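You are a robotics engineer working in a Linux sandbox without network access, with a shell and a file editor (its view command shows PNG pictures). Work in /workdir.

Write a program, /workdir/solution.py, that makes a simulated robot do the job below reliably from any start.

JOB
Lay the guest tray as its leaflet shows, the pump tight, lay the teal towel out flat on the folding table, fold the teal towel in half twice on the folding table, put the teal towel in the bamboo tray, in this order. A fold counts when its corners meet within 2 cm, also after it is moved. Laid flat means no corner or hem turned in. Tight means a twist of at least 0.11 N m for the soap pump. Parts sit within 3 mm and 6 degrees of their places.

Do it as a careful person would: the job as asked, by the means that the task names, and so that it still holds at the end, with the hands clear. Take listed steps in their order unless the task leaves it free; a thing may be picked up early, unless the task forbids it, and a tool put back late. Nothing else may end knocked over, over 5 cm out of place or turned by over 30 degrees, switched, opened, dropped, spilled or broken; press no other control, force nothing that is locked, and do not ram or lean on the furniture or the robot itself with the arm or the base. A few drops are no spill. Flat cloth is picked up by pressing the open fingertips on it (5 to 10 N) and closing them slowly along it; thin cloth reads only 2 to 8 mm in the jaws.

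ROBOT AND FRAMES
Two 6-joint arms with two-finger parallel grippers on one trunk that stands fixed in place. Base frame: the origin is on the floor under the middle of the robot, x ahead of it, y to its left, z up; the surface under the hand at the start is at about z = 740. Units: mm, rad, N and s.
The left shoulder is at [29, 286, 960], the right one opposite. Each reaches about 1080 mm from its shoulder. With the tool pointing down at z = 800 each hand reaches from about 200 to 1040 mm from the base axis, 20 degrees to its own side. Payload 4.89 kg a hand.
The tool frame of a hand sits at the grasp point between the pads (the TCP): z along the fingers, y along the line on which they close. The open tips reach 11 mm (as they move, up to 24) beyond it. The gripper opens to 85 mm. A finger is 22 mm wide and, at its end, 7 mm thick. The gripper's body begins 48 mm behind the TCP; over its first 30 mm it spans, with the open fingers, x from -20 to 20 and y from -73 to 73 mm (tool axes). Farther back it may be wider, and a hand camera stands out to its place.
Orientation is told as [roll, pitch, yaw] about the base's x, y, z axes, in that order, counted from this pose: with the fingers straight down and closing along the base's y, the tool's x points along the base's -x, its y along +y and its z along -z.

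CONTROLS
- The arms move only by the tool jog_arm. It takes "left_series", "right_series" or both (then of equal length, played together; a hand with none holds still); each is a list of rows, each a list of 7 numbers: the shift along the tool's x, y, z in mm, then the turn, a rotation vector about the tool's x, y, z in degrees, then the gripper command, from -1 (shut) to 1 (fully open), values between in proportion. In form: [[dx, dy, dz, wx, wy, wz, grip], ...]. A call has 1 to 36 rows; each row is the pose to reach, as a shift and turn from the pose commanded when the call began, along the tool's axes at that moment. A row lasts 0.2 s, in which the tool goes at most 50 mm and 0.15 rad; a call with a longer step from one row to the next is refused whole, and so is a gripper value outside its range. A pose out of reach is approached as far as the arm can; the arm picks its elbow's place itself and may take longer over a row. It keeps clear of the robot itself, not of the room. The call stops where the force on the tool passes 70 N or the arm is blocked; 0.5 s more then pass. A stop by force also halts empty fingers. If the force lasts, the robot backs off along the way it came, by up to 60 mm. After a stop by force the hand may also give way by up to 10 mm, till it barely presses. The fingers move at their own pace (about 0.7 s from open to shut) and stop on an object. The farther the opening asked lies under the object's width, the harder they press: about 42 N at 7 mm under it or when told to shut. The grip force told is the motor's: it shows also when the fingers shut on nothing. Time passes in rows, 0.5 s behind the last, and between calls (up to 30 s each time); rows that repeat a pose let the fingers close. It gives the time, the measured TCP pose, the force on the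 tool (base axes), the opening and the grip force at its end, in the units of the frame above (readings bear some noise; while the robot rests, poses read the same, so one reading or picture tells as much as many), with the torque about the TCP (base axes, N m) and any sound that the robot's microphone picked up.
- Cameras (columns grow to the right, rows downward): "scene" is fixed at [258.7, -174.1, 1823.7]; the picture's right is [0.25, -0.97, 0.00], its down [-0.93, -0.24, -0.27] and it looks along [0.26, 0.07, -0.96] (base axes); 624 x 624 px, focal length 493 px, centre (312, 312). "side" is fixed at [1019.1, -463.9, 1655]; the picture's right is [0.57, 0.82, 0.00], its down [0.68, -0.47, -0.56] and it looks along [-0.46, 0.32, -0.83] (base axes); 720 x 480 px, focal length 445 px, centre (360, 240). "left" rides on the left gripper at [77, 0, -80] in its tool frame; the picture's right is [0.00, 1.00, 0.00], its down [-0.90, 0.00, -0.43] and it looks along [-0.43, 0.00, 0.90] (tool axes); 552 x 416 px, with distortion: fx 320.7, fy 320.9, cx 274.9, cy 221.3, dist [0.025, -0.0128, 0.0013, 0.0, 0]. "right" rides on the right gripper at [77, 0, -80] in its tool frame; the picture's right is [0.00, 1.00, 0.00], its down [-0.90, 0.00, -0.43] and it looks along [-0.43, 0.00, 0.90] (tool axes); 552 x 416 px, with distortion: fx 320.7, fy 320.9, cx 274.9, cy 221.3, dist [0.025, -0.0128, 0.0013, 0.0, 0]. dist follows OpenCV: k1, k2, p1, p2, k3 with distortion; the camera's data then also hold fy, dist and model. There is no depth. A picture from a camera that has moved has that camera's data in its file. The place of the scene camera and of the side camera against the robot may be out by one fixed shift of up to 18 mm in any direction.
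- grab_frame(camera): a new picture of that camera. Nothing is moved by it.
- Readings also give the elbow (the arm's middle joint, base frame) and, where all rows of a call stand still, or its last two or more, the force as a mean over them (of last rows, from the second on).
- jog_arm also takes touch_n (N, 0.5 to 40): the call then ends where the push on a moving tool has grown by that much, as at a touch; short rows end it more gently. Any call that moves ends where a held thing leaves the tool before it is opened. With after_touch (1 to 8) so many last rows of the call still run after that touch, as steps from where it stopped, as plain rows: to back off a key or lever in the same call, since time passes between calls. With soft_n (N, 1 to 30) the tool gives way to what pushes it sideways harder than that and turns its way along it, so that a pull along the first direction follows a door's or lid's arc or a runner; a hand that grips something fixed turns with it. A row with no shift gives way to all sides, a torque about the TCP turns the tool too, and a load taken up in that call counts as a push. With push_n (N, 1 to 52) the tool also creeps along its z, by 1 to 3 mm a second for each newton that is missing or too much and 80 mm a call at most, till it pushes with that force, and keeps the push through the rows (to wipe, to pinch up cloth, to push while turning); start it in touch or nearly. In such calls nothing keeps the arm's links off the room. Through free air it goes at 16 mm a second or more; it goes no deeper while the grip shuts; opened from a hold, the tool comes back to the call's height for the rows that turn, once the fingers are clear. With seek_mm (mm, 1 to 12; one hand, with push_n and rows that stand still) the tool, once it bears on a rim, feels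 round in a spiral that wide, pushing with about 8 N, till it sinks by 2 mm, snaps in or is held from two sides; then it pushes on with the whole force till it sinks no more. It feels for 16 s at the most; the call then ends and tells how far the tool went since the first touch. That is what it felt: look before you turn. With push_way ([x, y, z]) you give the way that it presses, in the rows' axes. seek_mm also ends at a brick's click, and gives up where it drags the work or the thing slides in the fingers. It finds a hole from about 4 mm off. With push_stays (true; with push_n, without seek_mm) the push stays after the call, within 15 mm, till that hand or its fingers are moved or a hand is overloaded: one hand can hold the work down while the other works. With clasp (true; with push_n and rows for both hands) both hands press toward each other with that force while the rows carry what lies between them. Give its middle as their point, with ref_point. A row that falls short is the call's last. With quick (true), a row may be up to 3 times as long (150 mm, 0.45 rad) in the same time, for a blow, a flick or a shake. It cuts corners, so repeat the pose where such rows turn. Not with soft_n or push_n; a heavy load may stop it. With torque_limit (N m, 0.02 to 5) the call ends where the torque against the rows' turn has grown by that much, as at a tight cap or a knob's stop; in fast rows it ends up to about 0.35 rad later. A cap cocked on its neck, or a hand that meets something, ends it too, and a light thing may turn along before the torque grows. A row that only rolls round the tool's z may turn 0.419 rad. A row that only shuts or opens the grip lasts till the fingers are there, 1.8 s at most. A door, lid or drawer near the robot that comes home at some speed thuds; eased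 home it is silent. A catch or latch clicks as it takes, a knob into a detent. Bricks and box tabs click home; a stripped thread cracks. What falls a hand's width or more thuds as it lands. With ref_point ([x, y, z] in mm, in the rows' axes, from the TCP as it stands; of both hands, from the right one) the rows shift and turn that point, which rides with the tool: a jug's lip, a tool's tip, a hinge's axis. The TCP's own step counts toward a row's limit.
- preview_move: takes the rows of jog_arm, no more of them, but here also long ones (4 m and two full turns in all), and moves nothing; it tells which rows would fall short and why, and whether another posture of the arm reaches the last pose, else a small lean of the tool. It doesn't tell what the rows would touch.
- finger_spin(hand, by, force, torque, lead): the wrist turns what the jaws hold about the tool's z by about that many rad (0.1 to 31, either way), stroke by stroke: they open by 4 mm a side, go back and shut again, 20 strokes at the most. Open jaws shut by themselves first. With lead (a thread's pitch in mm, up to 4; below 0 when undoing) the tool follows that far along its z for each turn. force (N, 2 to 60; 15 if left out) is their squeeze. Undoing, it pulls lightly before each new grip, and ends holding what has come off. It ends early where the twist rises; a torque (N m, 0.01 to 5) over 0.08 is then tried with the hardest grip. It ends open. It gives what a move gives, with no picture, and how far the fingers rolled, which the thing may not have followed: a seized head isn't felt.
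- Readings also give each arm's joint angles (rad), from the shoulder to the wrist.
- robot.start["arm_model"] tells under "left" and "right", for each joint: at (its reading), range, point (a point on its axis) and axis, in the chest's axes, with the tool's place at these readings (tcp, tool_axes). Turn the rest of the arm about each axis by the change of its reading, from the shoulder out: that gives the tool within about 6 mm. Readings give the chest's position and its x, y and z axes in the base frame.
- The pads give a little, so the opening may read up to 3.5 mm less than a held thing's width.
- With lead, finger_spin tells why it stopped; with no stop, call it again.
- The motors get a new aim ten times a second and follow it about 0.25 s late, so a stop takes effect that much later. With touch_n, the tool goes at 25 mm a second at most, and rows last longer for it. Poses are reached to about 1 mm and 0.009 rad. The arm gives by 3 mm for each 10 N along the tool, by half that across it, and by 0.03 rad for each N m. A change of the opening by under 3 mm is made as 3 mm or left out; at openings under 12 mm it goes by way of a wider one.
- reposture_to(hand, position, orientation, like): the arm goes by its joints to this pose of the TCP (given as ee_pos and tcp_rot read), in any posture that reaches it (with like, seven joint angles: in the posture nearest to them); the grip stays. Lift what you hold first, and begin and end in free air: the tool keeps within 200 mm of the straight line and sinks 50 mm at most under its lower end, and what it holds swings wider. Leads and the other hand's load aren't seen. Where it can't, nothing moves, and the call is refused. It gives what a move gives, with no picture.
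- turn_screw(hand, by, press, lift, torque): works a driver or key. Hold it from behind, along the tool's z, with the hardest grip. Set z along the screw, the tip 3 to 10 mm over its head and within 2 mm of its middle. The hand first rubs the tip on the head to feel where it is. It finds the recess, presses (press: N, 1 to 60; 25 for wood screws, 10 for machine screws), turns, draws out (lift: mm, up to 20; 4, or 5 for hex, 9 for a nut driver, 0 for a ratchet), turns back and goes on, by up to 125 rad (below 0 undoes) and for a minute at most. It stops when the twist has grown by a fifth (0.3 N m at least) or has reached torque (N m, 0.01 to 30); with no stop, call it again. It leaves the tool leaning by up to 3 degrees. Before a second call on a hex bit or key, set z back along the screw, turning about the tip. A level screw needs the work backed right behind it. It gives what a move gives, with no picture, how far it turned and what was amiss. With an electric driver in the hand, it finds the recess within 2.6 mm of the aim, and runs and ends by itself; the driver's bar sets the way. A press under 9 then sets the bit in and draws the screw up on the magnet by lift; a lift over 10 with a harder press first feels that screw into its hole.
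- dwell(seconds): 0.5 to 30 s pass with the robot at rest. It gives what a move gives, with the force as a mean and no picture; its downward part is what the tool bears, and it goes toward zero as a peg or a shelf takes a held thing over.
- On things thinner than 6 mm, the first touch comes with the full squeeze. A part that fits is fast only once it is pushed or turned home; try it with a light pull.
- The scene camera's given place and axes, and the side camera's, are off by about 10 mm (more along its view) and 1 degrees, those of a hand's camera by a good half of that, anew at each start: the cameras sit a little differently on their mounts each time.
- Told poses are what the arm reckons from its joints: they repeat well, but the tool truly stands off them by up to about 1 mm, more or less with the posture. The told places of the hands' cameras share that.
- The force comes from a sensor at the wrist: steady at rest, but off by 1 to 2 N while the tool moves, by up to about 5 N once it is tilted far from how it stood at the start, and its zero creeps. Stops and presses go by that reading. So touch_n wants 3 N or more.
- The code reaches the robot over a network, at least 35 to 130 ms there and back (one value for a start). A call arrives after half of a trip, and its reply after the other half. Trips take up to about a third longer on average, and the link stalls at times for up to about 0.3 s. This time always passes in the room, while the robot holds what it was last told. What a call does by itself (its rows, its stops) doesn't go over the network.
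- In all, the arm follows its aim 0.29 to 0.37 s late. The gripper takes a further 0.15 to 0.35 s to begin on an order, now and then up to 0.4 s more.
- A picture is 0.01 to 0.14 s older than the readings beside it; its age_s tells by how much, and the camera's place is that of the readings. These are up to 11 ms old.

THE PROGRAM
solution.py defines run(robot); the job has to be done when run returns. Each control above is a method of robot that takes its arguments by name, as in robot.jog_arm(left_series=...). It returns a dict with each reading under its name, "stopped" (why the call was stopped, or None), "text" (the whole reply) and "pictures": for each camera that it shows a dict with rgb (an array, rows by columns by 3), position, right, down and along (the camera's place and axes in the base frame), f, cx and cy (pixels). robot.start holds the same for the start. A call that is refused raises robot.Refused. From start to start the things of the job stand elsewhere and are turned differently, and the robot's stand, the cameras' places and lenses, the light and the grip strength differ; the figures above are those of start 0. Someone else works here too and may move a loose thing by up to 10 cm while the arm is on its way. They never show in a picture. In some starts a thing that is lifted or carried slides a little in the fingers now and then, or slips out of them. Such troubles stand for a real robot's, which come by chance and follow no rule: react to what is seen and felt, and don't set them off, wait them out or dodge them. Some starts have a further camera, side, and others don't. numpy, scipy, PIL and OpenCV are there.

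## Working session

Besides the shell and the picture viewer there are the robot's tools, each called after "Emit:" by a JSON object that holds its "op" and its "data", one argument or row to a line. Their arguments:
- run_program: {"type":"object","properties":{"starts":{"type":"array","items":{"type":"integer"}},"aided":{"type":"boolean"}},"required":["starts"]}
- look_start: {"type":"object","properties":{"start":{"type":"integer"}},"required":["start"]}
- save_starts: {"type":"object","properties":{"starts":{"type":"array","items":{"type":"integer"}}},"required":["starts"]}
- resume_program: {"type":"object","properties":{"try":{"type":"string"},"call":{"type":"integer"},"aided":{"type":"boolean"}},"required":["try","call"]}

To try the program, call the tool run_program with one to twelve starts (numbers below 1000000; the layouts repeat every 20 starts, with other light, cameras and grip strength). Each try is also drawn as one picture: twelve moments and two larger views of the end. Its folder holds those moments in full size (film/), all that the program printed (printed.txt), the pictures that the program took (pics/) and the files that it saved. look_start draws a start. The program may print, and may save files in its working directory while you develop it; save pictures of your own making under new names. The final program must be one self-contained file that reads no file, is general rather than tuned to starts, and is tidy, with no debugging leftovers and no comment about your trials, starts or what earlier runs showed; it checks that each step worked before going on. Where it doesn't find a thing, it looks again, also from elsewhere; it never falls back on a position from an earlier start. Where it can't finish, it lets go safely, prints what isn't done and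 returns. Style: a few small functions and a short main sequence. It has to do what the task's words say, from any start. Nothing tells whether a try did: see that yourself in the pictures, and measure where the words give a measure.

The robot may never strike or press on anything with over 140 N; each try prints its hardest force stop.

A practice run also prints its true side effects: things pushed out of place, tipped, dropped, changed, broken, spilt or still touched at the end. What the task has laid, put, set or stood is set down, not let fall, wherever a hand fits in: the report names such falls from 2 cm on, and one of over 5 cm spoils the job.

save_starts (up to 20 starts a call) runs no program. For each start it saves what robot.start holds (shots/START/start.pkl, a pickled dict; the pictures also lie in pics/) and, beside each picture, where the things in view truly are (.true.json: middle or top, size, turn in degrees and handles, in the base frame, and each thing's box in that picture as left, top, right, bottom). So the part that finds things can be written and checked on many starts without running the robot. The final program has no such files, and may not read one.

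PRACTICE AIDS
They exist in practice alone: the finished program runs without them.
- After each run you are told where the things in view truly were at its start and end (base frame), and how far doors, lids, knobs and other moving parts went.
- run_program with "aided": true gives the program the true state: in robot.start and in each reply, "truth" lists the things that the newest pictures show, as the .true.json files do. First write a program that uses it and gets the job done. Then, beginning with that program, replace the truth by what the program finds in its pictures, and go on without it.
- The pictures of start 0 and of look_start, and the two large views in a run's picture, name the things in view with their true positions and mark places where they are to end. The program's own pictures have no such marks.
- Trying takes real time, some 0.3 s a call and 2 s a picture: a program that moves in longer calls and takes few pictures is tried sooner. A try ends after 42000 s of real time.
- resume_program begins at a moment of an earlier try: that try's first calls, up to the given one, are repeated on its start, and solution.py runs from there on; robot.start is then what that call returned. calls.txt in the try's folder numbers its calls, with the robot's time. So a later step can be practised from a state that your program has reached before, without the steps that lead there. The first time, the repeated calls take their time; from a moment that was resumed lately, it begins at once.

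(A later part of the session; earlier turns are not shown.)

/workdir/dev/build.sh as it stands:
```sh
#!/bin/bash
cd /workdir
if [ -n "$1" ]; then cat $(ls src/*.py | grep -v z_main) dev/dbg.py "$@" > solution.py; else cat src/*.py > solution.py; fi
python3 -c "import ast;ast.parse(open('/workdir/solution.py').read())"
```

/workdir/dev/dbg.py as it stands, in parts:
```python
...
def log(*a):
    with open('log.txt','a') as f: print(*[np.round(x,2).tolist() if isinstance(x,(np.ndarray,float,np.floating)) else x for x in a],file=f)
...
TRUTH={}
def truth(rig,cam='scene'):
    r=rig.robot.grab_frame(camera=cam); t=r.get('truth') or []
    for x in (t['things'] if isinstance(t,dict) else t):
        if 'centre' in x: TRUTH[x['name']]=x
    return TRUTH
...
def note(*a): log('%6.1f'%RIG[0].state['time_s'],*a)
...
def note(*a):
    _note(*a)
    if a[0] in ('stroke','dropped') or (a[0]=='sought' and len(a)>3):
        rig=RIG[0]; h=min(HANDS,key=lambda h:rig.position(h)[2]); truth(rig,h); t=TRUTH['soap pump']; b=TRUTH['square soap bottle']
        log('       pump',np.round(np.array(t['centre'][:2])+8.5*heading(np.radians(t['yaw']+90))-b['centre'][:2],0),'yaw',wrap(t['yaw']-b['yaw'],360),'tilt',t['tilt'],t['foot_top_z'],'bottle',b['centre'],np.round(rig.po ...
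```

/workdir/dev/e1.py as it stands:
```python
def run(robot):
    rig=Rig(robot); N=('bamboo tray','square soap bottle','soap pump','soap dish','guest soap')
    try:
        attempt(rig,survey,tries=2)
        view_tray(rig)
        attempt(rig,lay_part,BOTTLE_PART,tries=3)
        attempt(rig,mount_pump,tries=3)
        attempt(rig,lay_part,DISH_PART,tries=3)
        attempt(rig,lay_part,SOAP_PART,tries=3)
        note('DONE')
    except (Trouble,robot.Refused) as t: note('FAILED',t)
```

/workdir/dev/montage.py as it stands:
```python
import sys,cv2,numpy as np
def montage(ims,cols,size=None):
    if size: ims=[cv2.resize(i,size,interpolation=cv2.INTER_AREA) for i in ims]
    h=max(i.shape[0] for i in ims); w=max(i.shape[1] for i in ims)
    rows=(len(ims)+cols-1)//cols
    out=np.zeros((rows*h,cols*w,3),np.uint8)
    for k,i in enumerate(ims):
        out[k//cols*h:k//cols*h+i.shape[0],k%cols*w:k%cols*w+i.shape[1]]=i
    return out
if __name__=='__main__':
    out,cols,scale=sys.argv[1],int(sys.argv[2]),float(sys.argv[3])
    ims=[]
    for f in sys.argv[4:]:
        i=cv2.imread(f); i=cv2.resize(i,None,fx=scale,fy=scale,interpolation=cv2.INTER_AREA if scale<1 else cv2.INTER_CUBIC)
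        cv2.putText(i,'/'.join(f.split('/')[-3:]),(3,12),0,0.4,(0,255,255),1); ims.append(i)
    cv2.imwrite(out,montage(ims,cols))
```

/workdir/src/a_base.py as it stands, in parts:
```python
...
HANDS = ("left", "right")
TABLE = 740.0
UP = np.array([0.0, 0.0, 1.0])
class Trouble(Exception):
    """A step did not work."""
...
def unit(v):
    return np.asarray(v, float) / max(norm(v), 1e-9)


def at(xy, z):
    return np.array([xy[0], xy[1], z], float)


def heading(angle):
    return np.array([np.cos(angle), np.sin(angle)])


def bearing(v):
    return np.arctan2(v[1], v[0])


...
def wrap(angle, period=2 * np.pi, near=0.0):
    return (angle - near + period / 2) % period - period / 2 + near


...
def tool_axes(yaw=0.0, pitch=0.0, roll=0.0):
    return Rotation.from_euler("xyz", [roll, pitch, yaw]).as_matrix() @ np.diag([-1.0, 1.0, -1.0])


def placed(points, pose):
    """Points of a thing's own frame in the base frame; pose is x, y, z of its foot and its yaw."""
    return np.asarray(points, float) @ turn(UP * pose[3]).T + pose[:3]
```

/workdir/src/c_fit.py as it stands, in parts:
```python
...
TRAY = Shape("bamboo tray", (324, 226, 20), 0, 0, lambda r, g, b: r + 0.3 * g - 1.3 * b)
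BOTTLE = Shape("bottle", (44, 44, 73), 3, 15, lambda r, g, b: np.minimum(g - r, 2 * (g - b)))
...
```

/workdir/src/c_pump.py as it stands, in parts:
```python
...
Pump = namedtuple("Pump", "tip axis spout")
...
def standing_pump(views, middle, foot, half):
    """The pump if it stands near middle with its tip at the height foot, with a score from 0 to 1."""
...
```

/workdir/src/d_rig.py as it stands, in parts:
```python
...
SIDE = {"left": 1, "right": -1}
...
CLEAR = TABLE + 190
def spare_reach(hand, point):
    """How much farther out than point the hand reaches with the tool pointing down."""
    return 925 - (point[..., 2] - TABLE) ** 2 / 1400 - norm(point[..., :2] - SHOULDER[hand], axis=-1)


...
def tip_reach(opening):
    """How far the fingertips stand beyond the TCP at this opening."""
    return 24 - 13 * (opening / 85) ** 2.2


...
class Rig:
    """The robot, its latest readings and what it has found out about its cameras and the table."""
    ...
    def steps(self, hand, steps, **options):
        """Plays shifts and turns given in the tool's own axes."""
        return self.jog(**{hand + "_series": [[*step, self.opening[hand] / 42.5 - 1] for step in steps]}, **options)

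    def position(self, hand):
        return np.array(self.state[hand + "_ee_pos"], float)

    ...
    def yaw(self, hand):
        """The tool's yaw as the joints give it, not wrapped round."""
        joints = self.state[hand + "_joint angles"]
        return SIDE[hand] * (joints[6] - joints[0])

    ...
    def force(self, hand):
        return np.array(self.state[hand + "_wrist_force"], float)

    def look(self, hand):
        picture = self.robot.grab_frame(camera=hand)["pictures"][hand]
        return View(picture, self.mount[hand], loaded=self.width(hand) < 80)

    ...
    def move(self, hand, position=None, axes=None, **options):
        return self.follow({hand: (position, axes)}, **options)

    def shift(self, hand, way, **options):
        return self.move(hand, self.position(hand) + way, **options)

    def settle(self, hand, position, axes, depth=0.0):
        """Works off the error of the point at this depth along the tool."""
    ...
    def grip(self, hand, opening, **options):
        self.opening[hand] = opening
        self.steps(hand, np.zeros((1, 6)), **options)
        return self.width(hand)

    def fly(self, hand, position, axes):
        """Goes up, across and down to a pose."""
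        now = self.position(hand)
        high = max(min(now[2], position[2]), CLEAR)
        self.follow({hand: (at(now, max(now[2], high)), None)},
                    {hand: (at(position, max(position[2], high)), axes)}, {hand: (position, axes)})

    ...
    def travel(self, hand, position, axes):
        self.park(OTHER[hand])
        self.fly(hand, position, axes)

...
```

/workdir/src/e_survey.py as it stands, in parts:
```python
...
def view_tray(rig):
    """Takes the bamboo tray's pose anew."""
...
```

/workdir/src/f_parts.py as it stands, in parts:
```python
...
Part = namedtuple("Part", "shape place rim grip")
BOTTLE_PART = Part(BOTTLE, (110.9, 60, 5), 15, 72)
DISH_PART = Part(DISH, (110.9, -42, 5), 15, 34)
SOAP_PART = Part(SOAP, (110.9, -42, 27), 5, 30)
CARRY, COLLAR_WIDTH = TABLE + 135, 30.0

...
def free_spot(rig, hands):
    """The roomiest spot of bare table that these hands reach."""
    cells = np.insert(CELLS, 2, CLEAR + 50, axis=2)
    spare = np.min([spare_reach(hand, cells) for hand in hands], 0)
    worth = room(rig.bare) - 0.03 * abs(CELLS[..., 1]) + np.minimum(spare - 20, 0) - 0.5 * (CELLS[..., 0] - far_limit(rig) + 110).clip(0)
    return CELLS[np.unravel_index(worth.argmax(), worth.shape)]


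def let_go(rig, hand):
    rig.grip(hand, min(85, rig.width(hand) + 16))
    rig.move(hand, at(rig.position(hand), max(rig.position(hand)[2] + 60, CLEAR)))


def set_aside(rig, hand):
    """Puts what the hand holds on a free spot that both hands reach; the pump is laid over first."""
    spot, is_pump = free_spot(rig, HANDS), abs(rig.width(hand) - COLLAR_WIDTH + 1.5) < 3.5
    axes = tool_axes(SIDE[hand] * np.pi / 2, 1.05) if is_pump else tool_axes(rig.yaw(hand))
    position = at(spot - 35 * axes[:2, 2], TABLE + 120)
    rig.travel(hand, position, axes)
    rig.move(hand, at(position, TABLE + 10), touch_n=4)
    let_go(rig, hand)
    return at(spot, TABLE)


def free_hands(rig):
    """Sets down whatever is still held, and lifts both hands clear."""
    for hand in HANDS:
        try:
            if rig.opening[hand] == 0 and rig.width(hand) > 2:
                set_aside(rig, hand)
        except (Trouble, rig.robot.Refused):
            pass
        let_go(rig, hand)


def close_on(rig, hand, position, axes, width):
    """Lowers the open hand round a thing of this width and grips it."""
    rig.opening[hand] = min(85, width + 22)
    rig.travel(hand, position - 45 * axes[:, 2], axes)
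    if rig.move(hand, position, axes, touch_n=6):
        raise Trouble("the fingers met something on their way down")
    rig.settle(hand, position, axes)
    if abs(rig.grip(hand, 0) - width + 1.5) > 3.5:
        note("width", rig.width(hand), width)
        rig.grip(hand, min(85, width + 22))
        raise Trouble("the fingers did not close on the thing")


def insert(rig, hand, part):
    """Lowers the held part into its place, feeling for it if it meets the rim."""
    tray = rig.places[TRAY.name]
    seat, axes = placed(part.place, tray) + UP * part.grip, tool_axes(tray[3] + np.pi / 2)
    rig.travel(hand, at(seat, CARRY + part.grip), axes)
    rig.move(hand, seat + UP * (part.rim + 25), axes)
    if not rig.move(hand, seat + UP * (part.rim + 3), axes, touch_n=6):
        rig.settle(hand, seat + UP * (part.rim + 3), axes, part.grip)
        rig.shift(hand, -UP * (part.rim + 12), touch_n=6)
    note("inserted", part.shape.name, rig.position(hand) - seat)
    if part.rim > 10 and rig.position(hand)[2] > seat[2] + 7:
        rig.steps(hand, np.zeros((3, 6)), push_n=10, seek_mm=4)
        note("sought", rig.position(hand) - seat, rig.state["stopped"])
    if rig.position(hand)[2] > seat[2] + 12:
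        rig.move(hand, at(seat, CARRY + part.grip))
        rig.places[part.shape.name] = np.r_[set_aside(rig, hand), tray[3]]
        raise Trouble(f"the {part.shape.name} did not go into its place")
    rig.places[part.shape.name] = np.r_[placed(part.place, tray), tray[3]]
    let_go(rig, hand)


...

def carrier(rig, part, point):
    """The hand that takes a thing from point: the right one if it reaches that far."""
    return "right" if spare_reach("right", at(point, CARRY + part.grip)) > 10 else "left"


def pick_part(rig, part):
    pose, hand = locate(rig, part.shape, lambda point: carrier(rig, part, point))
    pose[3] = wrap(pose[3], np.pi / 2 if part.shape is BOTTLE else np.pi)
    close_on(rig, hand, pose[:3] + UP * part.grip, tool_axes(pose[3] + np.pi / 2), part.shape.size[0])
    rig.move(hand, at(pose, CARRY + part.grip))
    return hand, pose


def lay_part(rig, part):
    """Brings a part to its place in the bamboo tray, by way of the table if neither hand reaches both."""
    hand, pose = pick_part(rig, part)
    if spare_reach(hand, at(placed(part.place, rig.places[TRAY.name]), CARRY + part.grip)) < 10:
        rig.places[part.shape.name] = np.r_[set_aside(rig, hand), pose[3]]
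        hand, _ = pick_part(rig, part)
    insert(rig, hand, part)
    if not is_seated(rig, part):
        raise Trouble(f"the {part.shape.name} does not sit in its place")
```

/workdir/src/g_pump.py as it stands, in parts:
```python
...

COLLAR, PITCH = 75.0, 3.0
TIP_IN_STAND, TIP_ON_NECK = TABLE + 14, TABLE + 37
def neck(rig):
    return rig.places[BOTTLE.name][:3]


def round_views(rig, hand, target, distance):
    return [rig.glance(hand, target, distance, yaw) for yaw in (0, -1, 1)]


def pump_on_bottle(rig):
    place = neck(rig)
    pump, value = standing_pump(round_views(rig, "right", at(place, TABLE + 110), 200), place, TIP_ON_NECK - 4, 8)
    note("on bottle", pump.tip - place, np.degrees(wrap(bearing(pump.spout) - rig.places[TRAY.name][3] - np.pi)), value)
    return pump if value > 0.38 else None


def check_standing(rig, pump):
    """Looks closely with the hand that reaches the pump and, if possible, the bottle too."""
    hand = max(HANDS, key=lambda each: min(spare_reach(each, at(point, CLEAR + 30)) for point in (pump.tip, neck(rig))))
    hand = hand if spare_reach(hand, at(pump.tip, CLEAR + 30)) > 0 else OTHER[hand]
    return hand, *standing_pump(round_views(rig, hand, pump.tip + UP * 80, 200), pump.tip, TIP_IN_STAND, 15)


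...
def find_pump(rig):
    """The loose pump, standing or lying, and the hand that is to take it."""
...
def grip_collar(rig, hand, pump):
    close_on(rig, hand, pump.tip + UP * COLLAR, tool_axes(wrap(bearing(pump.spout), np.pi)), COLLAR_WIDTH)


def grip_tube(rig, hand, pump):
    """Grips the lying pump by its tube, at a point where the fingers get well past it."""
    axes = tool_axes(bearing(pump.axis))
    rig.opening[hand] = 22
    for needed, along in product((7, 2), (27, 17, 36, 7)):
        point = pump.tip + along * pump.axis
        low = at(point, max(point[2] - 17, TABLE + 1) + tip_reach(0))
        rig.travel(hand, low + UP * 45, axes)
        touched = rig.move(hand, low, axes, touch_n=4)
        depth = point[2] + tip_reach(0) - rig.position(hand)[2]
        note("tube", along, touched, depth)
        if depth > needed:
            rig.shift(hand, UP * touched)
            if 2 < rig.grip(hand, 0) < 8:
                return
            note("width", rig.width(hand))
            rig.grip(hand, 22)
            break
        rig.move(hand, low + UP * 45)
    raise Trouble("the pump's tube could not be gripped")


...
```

```bash
cd /workdir; cat runs/017*/log.txt | cut -c1-900
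```

```text
rest 0.06 9:0.07 20:0.07 29:0.05 39:0.06 50:0.06 59:0.06 70:0.08 79:0.05 90:0.07 [0.6, 0.5, 3.6]
    -177.0 0 [776.0, 871.0] [658.0, -252.0, 789.0] -77.0
rest 0.04 100:0.06 110:0.04 120:0.07 130:0.06 140:0.07 150:0.06 160:0.06 170:0.07 180:0.05 190:0.07 200:0.05 210:0.07 220:0.04 230:0.06 240:0.06 250:0.06 260:0.07 270:0.05 [1.6, 1.2, 0.3]
    3.0 0 [775.0, 869.0] [657.0, -251.0, 789.0] -76.0
rest 0.04 279:0.05 289:0.04 299:0.04 310:0.05 319:0.05 330:0.04 339:0.06 349:0.05 359:0.05 369:0.08 380:0.05 389:0.05 399:0.05 409:0.06 420:0.05 430:0.06 440:0.05 450:0.07 [-0.2, 1.9, 2.6]
    -177.0 0 [773.0, 868.0] [658.0, -252.0, 789.0] -76.0
rest 0.01 460:0.13 469:0.32 480:0.23 490:0.25 499:0.27 510:0.33 520:0.30 530:0.32 539:0.30 550:0.32 559:0.28 570:0.27 579:0.36 589:0.34 600:0.28 610:0.32 620:0.28 629:0.31 [0.7, 0.8, 5.6]
    3.0 0 [772.0, 866.0] [658.0, -252.0, 789.0] -85.0
rest 0.06 639:0.28 649:0.34 659:0.27 669:0.42 679:0.37 689:0.44 699:0.39 709:0.43 719:0.48 729:0.54 739:0.62 749:0.49 759:0.33 769:0.69 779:0.60 789:0.42 799:0.48 809:0.63 [0.0, 1.1, 7.7]
    -105.0 0 [771.0, 865.0] [657.0, -249.0, 789.0] -93.0
time_s: 638.4
left_ee_pos: [450.9, 599.2, 1151.2]
left_tcp_rot: [0.004, 0.0, -0.002]
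left_wrist_force: [0.3, 0.2, 0.0]
left_mean force: [0.35, 0.12, 0.06]
left_ft_torque: [-0.02, 0.06, -0.01]
left_gripper_width: 30.0
left_grasp_force: 0.1
left_joint angles: [-0.745, -0.197, 0.0, 1.728, 1.532, 1.573, -0.747]
left_elbow: [3.2, 357.9, 1377.1]
right_ee_pos: [658.2, -252.2, 847.6]
right_tcp_rot: [0.005, 0.004, 1.949]
right_wrist_force: [1.0, -0.2, 5.8]
right_mean force: [0.46, 0.26, 3.49]
right_ft_torque: [0.07, -0.14, 0.05]
right_gripper_width: 29.7
right_grasp_force: 43.7
right_joint angles: [0.058, 0.494, 0.0, 1.751, 2.239, 1.574, -1.892]
right_elbow: [261.0, -401.1, 1333.9]
right joints allow a turn about the tool's z of: [4.887, -1.047]
chest position: [0.0, 0.1, 960.1]
chest axes: [[1.0, 0.0, 0.0001], [0.0, 1.0, 0.0], [-0.0001, 0.0, 1.0]]
time_s: 640.0
left_ee_pos: [450.9, 599.2, 1151.2]
left_tcp_rot: [0.004, 0.0, -0.002]
left_wrist_force: [0.2, 0.2, -0.2]
left_mean force: [0.37, 0.17, 0.05]
left_ft_torque: [-0.03, 0.05, -0.01]
left_gripper_width: 30.0
left_grasp_force: 0.0
left_joint angles: [-0.745, -0.197, 0.0, 1.728, 1.532, 1.573, -0.747]
left_elbow: [3.2, 357.9, 1377.1]
right_ee_pos: [658.2, -252.2, 847.6]
right_tcp_rot: [0.005, 0.002, 1.949]
right_wrist_force: [1.0, 0.1, 6.0]
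right_mean force: [0.88, 0.1, 5.8]
right_ft_torque: [0.03, -0.15, 0.05]
right_gripper_width: 29.7
right_grasp_force: 43.7
right_joint angles: [0.058, 0.494, 0.0, 1.751, 2.239, 1.574, -1.892]
right_elbow: [261.0, -401.1, 1333.9]
chest position: [0.0, 0.1, 960.1]
chest axes: [[1.0, 0.0, 0.0001], [0.0, 1.0, 0.0], [-0.0001, 0.0, 1.0]]
```

```bash
cd /workdir; cat > dev/e3.py <<'E'
def run(robot):
    rig=Rig(robot); h='right'; rig.opening[h]=0
    start=rig.position(h); y0=rig.yaw(h); turned=0
    rig.steps(h,np.zeros((3,6)),push_n=5)
    for stroke in [90]+[180]*4:
        rig.steps(h,np.zeros((3,6))); rest=rig.state[h+'_ft_torque'][2]; out=[]; goal=turned+stroke
        while turned<goal-2:
            y=rig.yaw(h); d=30 if turned<660 else 4
            rig.steps(h,[[0,0,d*3/360*k,0,0,d*k] for k in (.33,.67,1,1,1)]); turned+=np.degrees(y-rig.yaw(h))
            T=rig.state[h+'_ft_torque'][2]; out.append('%d:%.2f'%(turned,T))
            if turned>660: truth(rig,h); out[-1]+='(%d,%d)'%(TRUTH['soap pump']['yaw'],TRUTH['square soap bottle']['yaw'])
            if T-rest>0.3 or turned>770: break
        log('rest',rest,' '.join(out),rig.force(h)); truth(rig,h); t=TRUTH['soap pump']; log('   ',t['yaw'],t['tilt'],t['foot_top_z'],TRUTH['square soap bottle']['centre'],TRUTH['square soap bottle']['yaw'])
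        rig.grip(h,85); p=at(start,853); a=tool_axes(rig.yaw(h)+np.pi)
        if turned>700: break
        rig.move(h,p,a); rig.settle(h,p,a); rig.grip(h,0)
    let_go(rig,h)
E
dev/build.sh dev/e3.py
```

```text
(no output)
```

Emit:
{"op": "resume_program", "data": {
  "try": "016_start35",
  "call": 204,
  "aided": true
}}

```text
start 35: the program ran to its end; ended at 591 s after 94 calls; force stops 0; side effects: none; picture: runs/018_start35/film.png
truly, at the start (base frame, mm): bamboo tray middle [566.0, -337.0, 750.0], turned -76.0 degrees; square soap bottle middle [570.0, 450.0, 788.0], turned -90.0 degrees; soap dish middle [484.0, 416.0, 757.0], turned -90.0 degrees; guest soap middle [407.0, 417.0, 755.0], turned -90.0 degrees; soap pump middle [561.0, 380.0, 801.0], turned -90.0 degrees; teal towel middle [579.0, 85.0, 761.0], its own corners [[599.0, 90.0, 742.0], [697.0, 115.0, 755.0], [534.0, 109.0, 779.0], [437.0, 151.0, 743.0]], 24% lying open; folding table top [740.0, -180.0, 740.0], turned -90.0 degrees; bamboo tray top [521.0, -348.0, 745.0], turned -76.0 degrees; soap things tray middle [489.0, 416.0, 773.0], turned -90.0 degrees
truly, at the end (base frame, mm): bamboo tray middle [545.0, -309.0, 750.0], turned -92.0 degrees; square soap bottle middle [658.0, -253.0, 789.0], turned -94.0 degrees; soap dish middle [484.0, 415.0, 757.0], turned -91.0 degrees; guest soap middle [407.0, 416.0, 755.0], turned -91.0 degrees; soap pump middle [650.0, -250.0, 818.0], turned -105.0 degrees; teal towel middle [579.0, 85.0, 761.0], its own corners [[599.0, 90.0, 742.0], [697.0, 115.0, 755.0], [534.0, 109.0, 779.0], [437.0, 151.0, 743.0]], 24% lying open; folding table top [740.0, -180.0, 740.0], turned -90.0 degrees; bamboo tray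 top [499.0, -308.0, 745.0], turned -92.0 degrees; guest tray leaflet middle [905.0, 4.0, 873.0], turned -82.0 degrees; soap things tray middle [490.0, 415.0, 773.0], turned -91.0 degrees
```

```bash
cd /workdir; cat runs/018*/log.txt | cut -c1-900
```

```text
rest 0.06 29:0.05 60:0.06 90:0.05 [-1.7, 0.5, 4.1]
    -177.0 0 [776.0, 870.0] [658.0, -252.0, 789.0] -76.0
rest 0.02 120:0.07 149:0.05 180:0.05 210:0.05 240:0.05 270:0.04 [0.6, 0.9, -0.4]
    3.0 0 [775.0, 869.0] [658.0, -252.0, 789.0] -76.0
rest 0.05 300:0.03 330:0.07 360:0.05 390:0.04 420:0.06 450:0.03 [-0.1, 0.9, 0.2]
    -177.0 0 [773.0, 868.0] [658.0, -252.0, 789.0] -77.0
rest 0.05 480:0.05 510:0.04 540:0.05 570:0.01 600:0.04 630:0.04 [-0.3, 0.6, -0.1]
    3.0 0 [772.0, 866.0] [657.0, -252.0, 789.0] -76.0
rest 0.02 660:0.06(-27,-78) 664:0.07(-31,-77) 668:0.06(-35,-77) 672:0.04(-39,-77) 676:0.05(-43,-78) 680:0.05(-47,-78) 684:0.02(-51,-78) 688:0.06(-55,-78) 692:0.06(-59,-78) 696:0.08(-63,-78) 700:0.08(-67,-78) 704:0.13(-71,-78) 708:0.14(-75,-78) 712:0.20(-79,-78) 716:0.23(-83,-78) 719:0.24(-87,-78) 723:0.29(-90,-79) 728:0.27(-94,-83) 731:0.30(-97,-86) 735:0.29(-100,-89) 739:0.30(-103,-92) 743:0.43(-105,-94) [0.1, 0.0, -0.2]
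    -105.0 0 [772.0, 866.0] [658.0, -253.0, 790.0] -94.0
```

```bash
cd /workdir
grep -E "locate|lying|close|tube|trouble" runs/016_start29/log.txt | cut -c1-120 | tail -22;  grep -E "locate soap" runs/016_start30/log.txt | cut -c1-120 | head -5; ls runs/016_start29/pics | grep png | tail -32 | tr '\n' ' '; echo; ls runs/016_start30/pics | grep png | sed -n '95,125p' | tr '\n' ' '; grep -n "670.6 s" runs/016_start30/calls.txt; ls runs/016_start21/pics | grep png | sed -n '20,40p' | tr '\n' ' '
```

```text
  63.5 locate bottle left [524.8, 402.14, 743.97, 1.52] 0.94
 135.8 close [518.31, 332.81, 754.0] [0.74, -0.67, -0.0] 0.37
 135.8 lying [491.62, 336.6, 791.22] [-0.09, -0.86, -0.51] 0.96
 157.5 close [491.44, 336.37, 792.3] [-0.1, -0.87, -0.48] 0.96
 175.4 tube 27 True 12.23
 179.5 trouble mount_pump stopped in row 6 (left hand): the held thing left the tool; the commanded pose is now the meas
 217.9 close [517.68, 332.64, 754.0] [-0.96, -0.28, 0.0] 0.39
 217.9 lying [504.46, 364.09, 795.65] [-0.16, -0.81, -0.56] 0.85
 240.0 close [507.59, 365.4, 779.5] [-0.22, -0.92, -0.32] 0.63
 256.3 tube 27 True -34.37
 260.5 tube 17 True -28.86
 263.8 trouble mount_pump stopped in row 7 (left hand): the force on the tool passed its limit at 70 N (the readings are
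 302.3 close [504.93, 335.86, 754.0] [-0.93, -0.37, 0.0] 0.41
 302.3 lying [480.82, 363.18, 786.19] [-0.01, -0.89, -0.45] 0.98
 323.5 close [480.78, 364.22, 786.76] [-0.01, -0.91, -0.42] 0.71
 339.4 tube 27 True -29.89
 343.7 tube 17 True -26.09
 347.9 tube 36 True -33.78
 353.7 tube 7 True 16.82
 368.2 trouble mount_pump the arm does not get there
 654.7 locate soap right [409.52, 386.46, 744.83, -0.07] 1.0
 695.5 locate soap right [406.95, 394.35, 749.94, -0.18] 0.18
 744.9 locate soap left [920.01, 117.8, 719.05, 0.37] 0.22
 815.4 locate soap left [1431.2, 103.44, 742.0, 1.04] 0.0
 908.7 locate soap left [899.26, 19.96, 750.5, 0.29] 0.05
087_left.png 090_left.png 092_left.png 095_left.png 097_left.png 101_left.png 116_left.png 117_right.png 119_left.png 120_right.png 123_left.png 126_left.png 128_left.png 130_left.png 133_left.png 135_left.png 138_left.png 140_left.png 144_left.png 160_left.png 161_right.png 163_left.png 164_right.png 168_left.png 170_left.png 172_left.png 174_left.png 177_left.png 179_left.png 181_left.png 183_left.png 187_left.png 
386_right.png 389_left.png 391_left.png 394_left.png 396_left.png 398_left.png 401_right.png 403_right.png 405_right.png 407_right.png 410_left.png 412_left.png 414_left.png 416_left.png 418_left.png 421_left.png 423_left.png 426_right.png 429_left.png 431_left.png 434_right.png 437_left.png 440_right.png 442_right.png 446_left.png 448_left.png 451_right.png 454_left.png 456_left.png 458_left.png 460_left.png 324:324 670.6 s jog_arm
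041_right.png 045_left.png 047_left.png 069_right.png 071_right.png 086_left.png 087_right.png 090_left.png 091_right.png 095_right.png 097_right.png 101_left.png 103_left.png 106_left.png 108_left.png 110_left.png 114_right.png 116_right.png 119_right.png 121_right.png 124_left.png 
```

```bash
cd /workdir; python3 dev/montage.py view/m.png 4 0.65 runs/016_start29/pics/{097,138,140,144}_left.png runs/016_start29/film/11*.png runs/016_start30/pics/386_right.png runs/016_start21/pics/095_right.png runs/016_start21/pics/097_right.png
```

```text
(no output)
```

View /workdir/view/m.png

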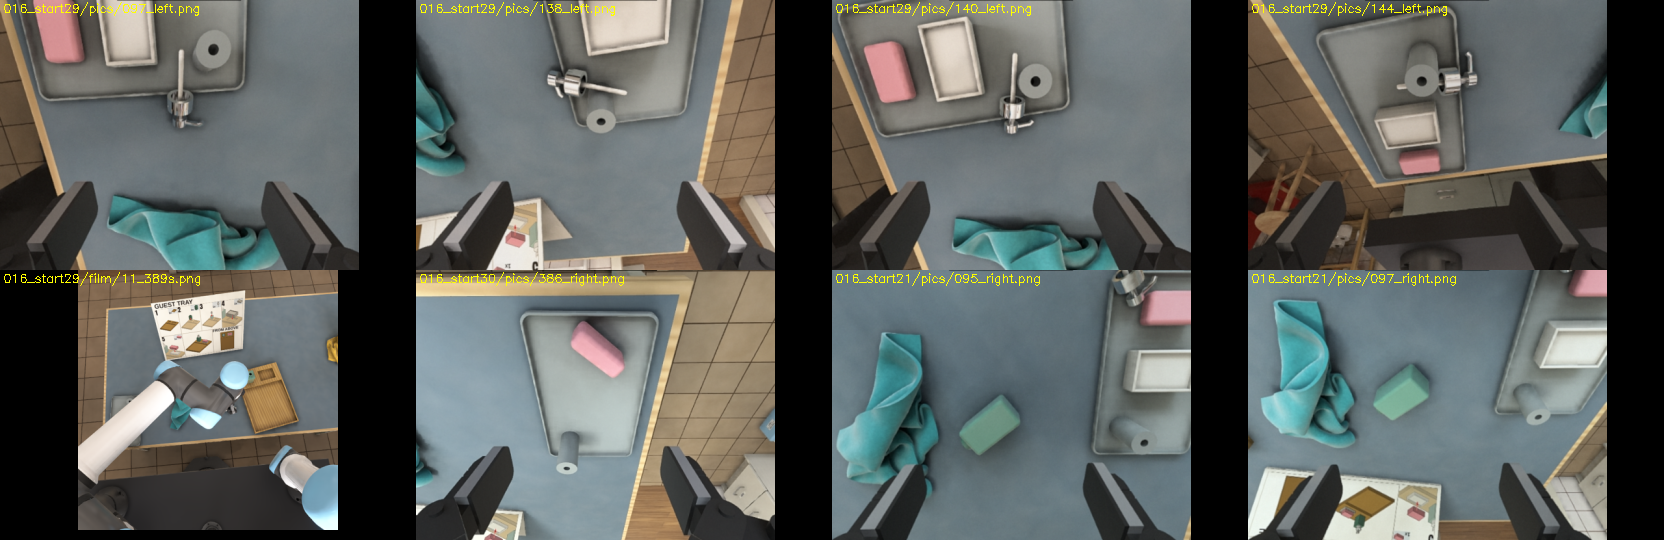

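```bash
cd /workdir; python3 - <<'E'
p='/workdir/src/g_pump.py'; s=open(p).read()
a=s.index('def pump_on_bottle'); b=s.index('def check_standing')
s=s[:a]+'''def pump_on_bottle(rig):
    place = placed(BOTTLE_PART.place, view_tray(rig))
    pump, value = standing_pump(round_views(rig, "right", at(place, TABLE + 110), 200), place, TIP_ON_NECK - 5, 8)
    note("on bottle", pump.tip - place, np.degrees(wrap(bearing(pump.spout) - rig.places[TRAY.name][3] - np.pi)), value)
    rig.places[BOTTLE.name][:2] = (pump.tip[:2] + place[:2]) / 2 if value > 0.38 else place[:2]
    return pump if value > 0.38 else None


'''+s[b:]
a=s.index('def grip_tube')
s=s[:a]+'''def grip_lying(rig, hand, pump):
    """Grips the lying pump by its collar or else by its tube, wherever the fingers get well past it."""
    axes = tool_axes(bearing(pump.axis))
    for needed, (along, width) in product((7, 2), ((58, COLLAR_WIDTH), (30, 5), (10, 5))):
        point = pump.tip + along * pump.axis
        low = at(point, max(point[2] - 15, TABLE + 1) + tip_reach(width))
        rig.opening[hand] = width + 13
        rig.travel(hand, at(low, ABOVE), axes)
        touched = rig.move(hand, low, axes, touch_n=4)
        depth = point[2] + tip_reach(width) - rig.position(hand)[2]
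        note("lying grip", along, touched, depth)
        if depth > needed:
            rig.shift(hand, UP * (1 + touched))
            squeeze(rig, hand, width)
            return width


def offer(rig, pump):
    """The left hand tilts the pump's head up toward the right shoulder; gives the pump as it then is."""
    own = np.array([pump.tip - rig.position("left"), pump.axis, pump.spout]) @ rig.axes("left")
    own[:2, 1] = 0
    axes = tool_axes(-2.3, np.arcsin(pump.axis[2]) / 2 - np.pi / 4)
    rig.travel("left", at(free_spot(rig, HANDS), TABLE + 160) - axes @ (own[0] + COLLAR * own[1]), axes)
    tip, axis, spout = own @ rig.axes("left").T
    return Pump(rig.position("left") + tip, unit(axis), spout)


def hand_over(rig, pump):
    """The right hand takes the collar from the left one, crosswise, with its camera on the spout's side."""
    collar, front = pump.tip + COLLAR * pump.axis, rig.axes("left")[:, 1]
    front = front * np.sign(front @ pump.spout)
    axes = np.c_[front, np.cross(front, pump.axis), -pump.axis]
    rig.opening["right"] = COLLAR_WIDTH + 20
    rig.fly("right", collar + 55 * pump.axis, axes)
    rig.settle("right", collar + 55 * pump.axis, axes)
    rig.look("right")
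    try:
        if rig.move("right", collar, axes, touch_n=6):
            note("met", (rig.position("right") - collar) @ axes, rig.force("right") @ axes)
            raise Trouble("the right hand met something at the pump")
        rig.settle("right", collar, axes)
        squeeze(rig, "right", COLLAR_WIDTH)
    except Trouble:
        rig.shift("right", 120 * pump.axis)
        raise
    note("handed", rig.force("left"), rig.force("right"))
    rig.grip("left", COLLAR_WIDTH + 14)
    rig.shift("left", -70 * rig.axes("left")[:, 2])
    return pump.spout @ rig.axes("right")


def take_pump(rig):
    """Gets the pump's collar into a hand that reaches the bottle; gives the hand and the spout's way in the tool's axes."""
    for _ in range(4):
        pump, hand = find_pump(rig)
        rig.places["pump"] = pump.tip
        if pump.axis is UP:
            grip_collar(rig, hand, pump)
            rig.shift(hand, UP * 70)
            if spare_reach(hand, at(neck(rig), CLEAR + 20)) > 5:
                return hand, pump.spout @ rig.axes(hand)
            rig.places["pump"] = set_aside(rig, hand, tipped=True)
            continue
        width = grip_lying(rig, hand, pump)
        if width is None:
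            raise Trouble("the fingers find no room round the pump")
        if hand == "left" and width == COLLAR_WIDTH:
            return "right", hand_over(rig, offer(rig, pump))
        rig.places["pump"] = set_aside(rig, hand)
    raise Trouble("no hand gets the pump to the bottle")


def drop_in(rig, hand, axes):
    """Lowers the pump's tube into the bottle and its collar onto the neck."""
    seat = at(neck(rig), TIP_ON_NECK + COLLAR)
    rig.travel(hand, seat + UP * 90, axes)
    for x, y in ((0, 0), (4, 0), (-4, 0), (0, 4), (0, -4), (8, 0), (-8, 0), (12, 0), (-12, 0)):
        over = seat + axes @ [x, y, -72]
        rig.move(hand, over, axes)
        rig.settle(hand, over, axes, COLLAR)
        touched = rig.shift(hand, -UP * 32, touch_n=3)
        note("drop", x, y, touched, rig.position(hand) - seat)
        if not touched:
            break
        rig.move(hand, at(rig.position(hand), over[2]))
    else:
        raise Trouble("the pump's tube did not go into the bottle")
    if not rig.move(hand, seat + UP * 16, touch_n=4):
        rig.settle(hand, seat + UP * 16, axes, 25)
        rig.shift(hand, -UP * 24, touch_n=3, pace=1.5)
    note("dropped", rig.position(hand) - seat, rig.force(hand))


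def twist(rig, hand, angle):
    """Turns the held collar clockwise by angle; tells whether it became tight on the way."""
    goal, rest = rig.yaw(hand) - angle, rig.twisting(hand)
    turns = np.linspace(0, np.degrees(angle), int(abs(angle) / 0.12) + 2)[1:]
    if rig.steps(hand, np.outer(turns, [0, 0, 0, 0, 0, 1]), push_n=4, torque_limit=0.13 if angle > 0 else 0.6):
        while rig.yaw(hand) > goal:
            rig.steps(hand, [[0, 0, 0, 0, 0, 3]] * 3)
            note("twist", np.degrees(rig.yaw(hand) - goal), rig.twisting(hand), rest)
            if rig.twisting(hand) - rest > 0.17:
                return True
    return False


def turn_collar(rig, hand, strokes):
    """Turns the held collar by these angles, gripping it anew in between; gives the turn at which it was tight, or 0."""
    place, turned = at(neck(rig), TIP_ON_NECK + COLLAR + 1), 0
    for stroke in strokes:
        if turned:
            axes = tool_axes(rig.yaw(hand) + stroke)
            rig.grip(hand, 85)
            rig.move(hand, place, axes)
            rig.settle(hand, place, axes)
            squeeze(rig, hand, COLLAR_WIDTH)
        yaw = rig.yaw(hand)
        tight = twist(rig, hand, stroke)
        turned += yaw - rig.yaw(hand)
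        note("stroke", np.degrees(turned), rig.position(hand) - place, rig.twisting(hand), tight)
        if tight:
            return turned
    return 0


def screw_on(rig, hand, spout):
    """Sets the pump on the neck, turns it back till it sits, then screws it down; tells whether it became tight."""
    yaw = np.clip(rig.places[TRAY.name][3] + bearing(spout), -1.2, 0.8)
    rig.places["pump"] = neck(rig)
    drop_in(rig, hand, tool_axes(yaw - 1))
    try:
        twist(rig, hand, -1)
        note("sought", rig.position(hand) - neck(rig), rig.force(hand), 0)
        return turn_collar(rig, hand, [np.pi / 2] + 6 * [np.pi]) > 3.5 * np.pi
    finally:
        let_go(rig, hand)


def unscrew(rig, pump):
    """Takes the pump off the bottle again; gives the hand and the spout's way in the tool's axes."""
    grip_collar(rig, "right", pump)
    spout = pump.spout @ rig.axes("right")
    turn_collar(rig, "right", [-np.pi / 2] + 4 * [-np.pi])
    rig.shift("right", UP * 75)
    return "right", spout


def mount_pump(rig):
    """Screws the pump tight on the bottle, with its spout over the tray's large compartment."""
    pump = pump_on_bottle(rig) if norm(rig.places["pump"][:2] - neck(rig)[:2]) < 100 else None
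    for _ in range(3):
        tight = screw_on(rig, *(unscrew(rig, pump) if pump else take_pump(rig)))
        pump = pump_on_bottle(rig)
        if tight and pump and pump.spout[:2] @ heading(rig.places[TRAY.name][3]) < -np.cos(0.1):
            break
    if not (tight and pump):
        raise Trouble("the pump is not tight on the bottle")
'''
s=s.replace("COLLAR, PITCH = 75.0, 3.0","COLLAR, COLLAR_WIDTH = 76.0, 30.0")
open(p,'w').write(s)

p='/workdir/src/f_parts.py'; s=open(p).read()
s=s.replace("CARRY, COLLAR_WIDTH = TABLE + 135, 30.0","CARRY, ABOVE = TABLE + 115, TABLE + 120")
a=s.index('def set_aside'); b=s.index('def free_hands')
s=s[:a]+'''def set_aside(rig, hand, tipped=False):
    """Puts what the hand holds on a free spot that both hands reach, tipped over toward the camera's side up if asked."""
    spot = free_spot(rig, HANDS)
    axes = tool_axes(SIDE[hand] * np.pi / 2, 1.1) if tipped else tool_axes(rig.yaw(hand))
    position = at(spot - 35 * axes[:2, 2], ABOVE)
    rig.travel(hand, position, axes)
    rig.move(hand, at(position, TABLE + 10), touch_n=4)
    let_go(rig, hand)
    return at(spot, TABLE)


'''+s[b:]
a=s.index('def close_on'); b=s.index('def insert')
s=s[:a]+'''def squeeze(rig, hand, width):
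    """Shuts the fingers on a thing of this width."""
    if abs(rig.grip(hand, 0) - width + 1) > 3:
        note("width", rig.width(hand), width)
        rig.grip(hand, min(85, width + 20))
        raise Trouble("the fingers did not close on the thing")


def close_on(rig, hand, position, axes, width):
    """Lowers the open hand round a thing of this width and grips it."""
    rig.opening[hand] = min(85, width + 22)
    rig.travel(hand, position - max(45, ABOVE - position[2]) * axes[:, 2], axes)
    if rig.move(hand, position, axes, touch_n=6):
        raise Trouble("the fingers met something on their way down")
    rig.settle(hand, position, axes)
    squeeze(rig, hand, width)


'''+s[b:]
s=s.replace('''    hand, pose = pick_part(rig, part)
    if spare_reach''','''    view_tray(rig)
    hand, pose = pick_part(rig, part)
    if spare_reach''')
s=s.replace("BOTTLE_PART = Part(BOTTLE, (110.9, 60, 5), 15, 72)","BOTTLE_PART = Part(BOTTLE, (110.9, 60, 5), 15, 62)")
open(p,'w').write(s)
p='/workdir/src/d_rig.py'; s=open(p).read()
s=s.replace('''    def look(self, hand):''','''    def twisting(self, hand):
        return self.state[hand + "_ft_torque"][2]

    def look(self, hand):''')
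open(p,'w').write(s)
E
grep -n "width" runs/016_start*/log.txt | cut -c1-100; sed -i 's/^        view_tray(rig)$//' dev/e1.py; dev/build.sh dev/e1.py
```

```text
runs/016_start34/log.txt:13: 217.8 width 34.3
```

```bash
cd /workdir; python3 - <<'E'
p='/workdir/src/f_parts.py'; s=open(p).read()
s=s.replace("CARRY, ABOVE = TABLE + 115, TABLE + 120","ABOVE = TABLE + 120").replace("CARRY + part.grip","CLEAR")
s=s.replace('def carrier(rig, part, point):','def carrier(point):').replace("lambda point: carrier(rig, part, point)","carrier")
open(p,'w').write(s)
p='/workdir/src/g_pump.py'; s=open(p).read()
s=s.replace('''    else:
        raise Trouble("the pump's tube did not go''','''    else:
        rig.places["pump"] = set_aside(rig, hand, tipped=True)
        raise Trouble("the pump's tube did not go''')
open(p,'w').write(s)
E
grep -n CARRY src/*.py; dev/build.sh dev/e1.py
```

```text
(no output)
```

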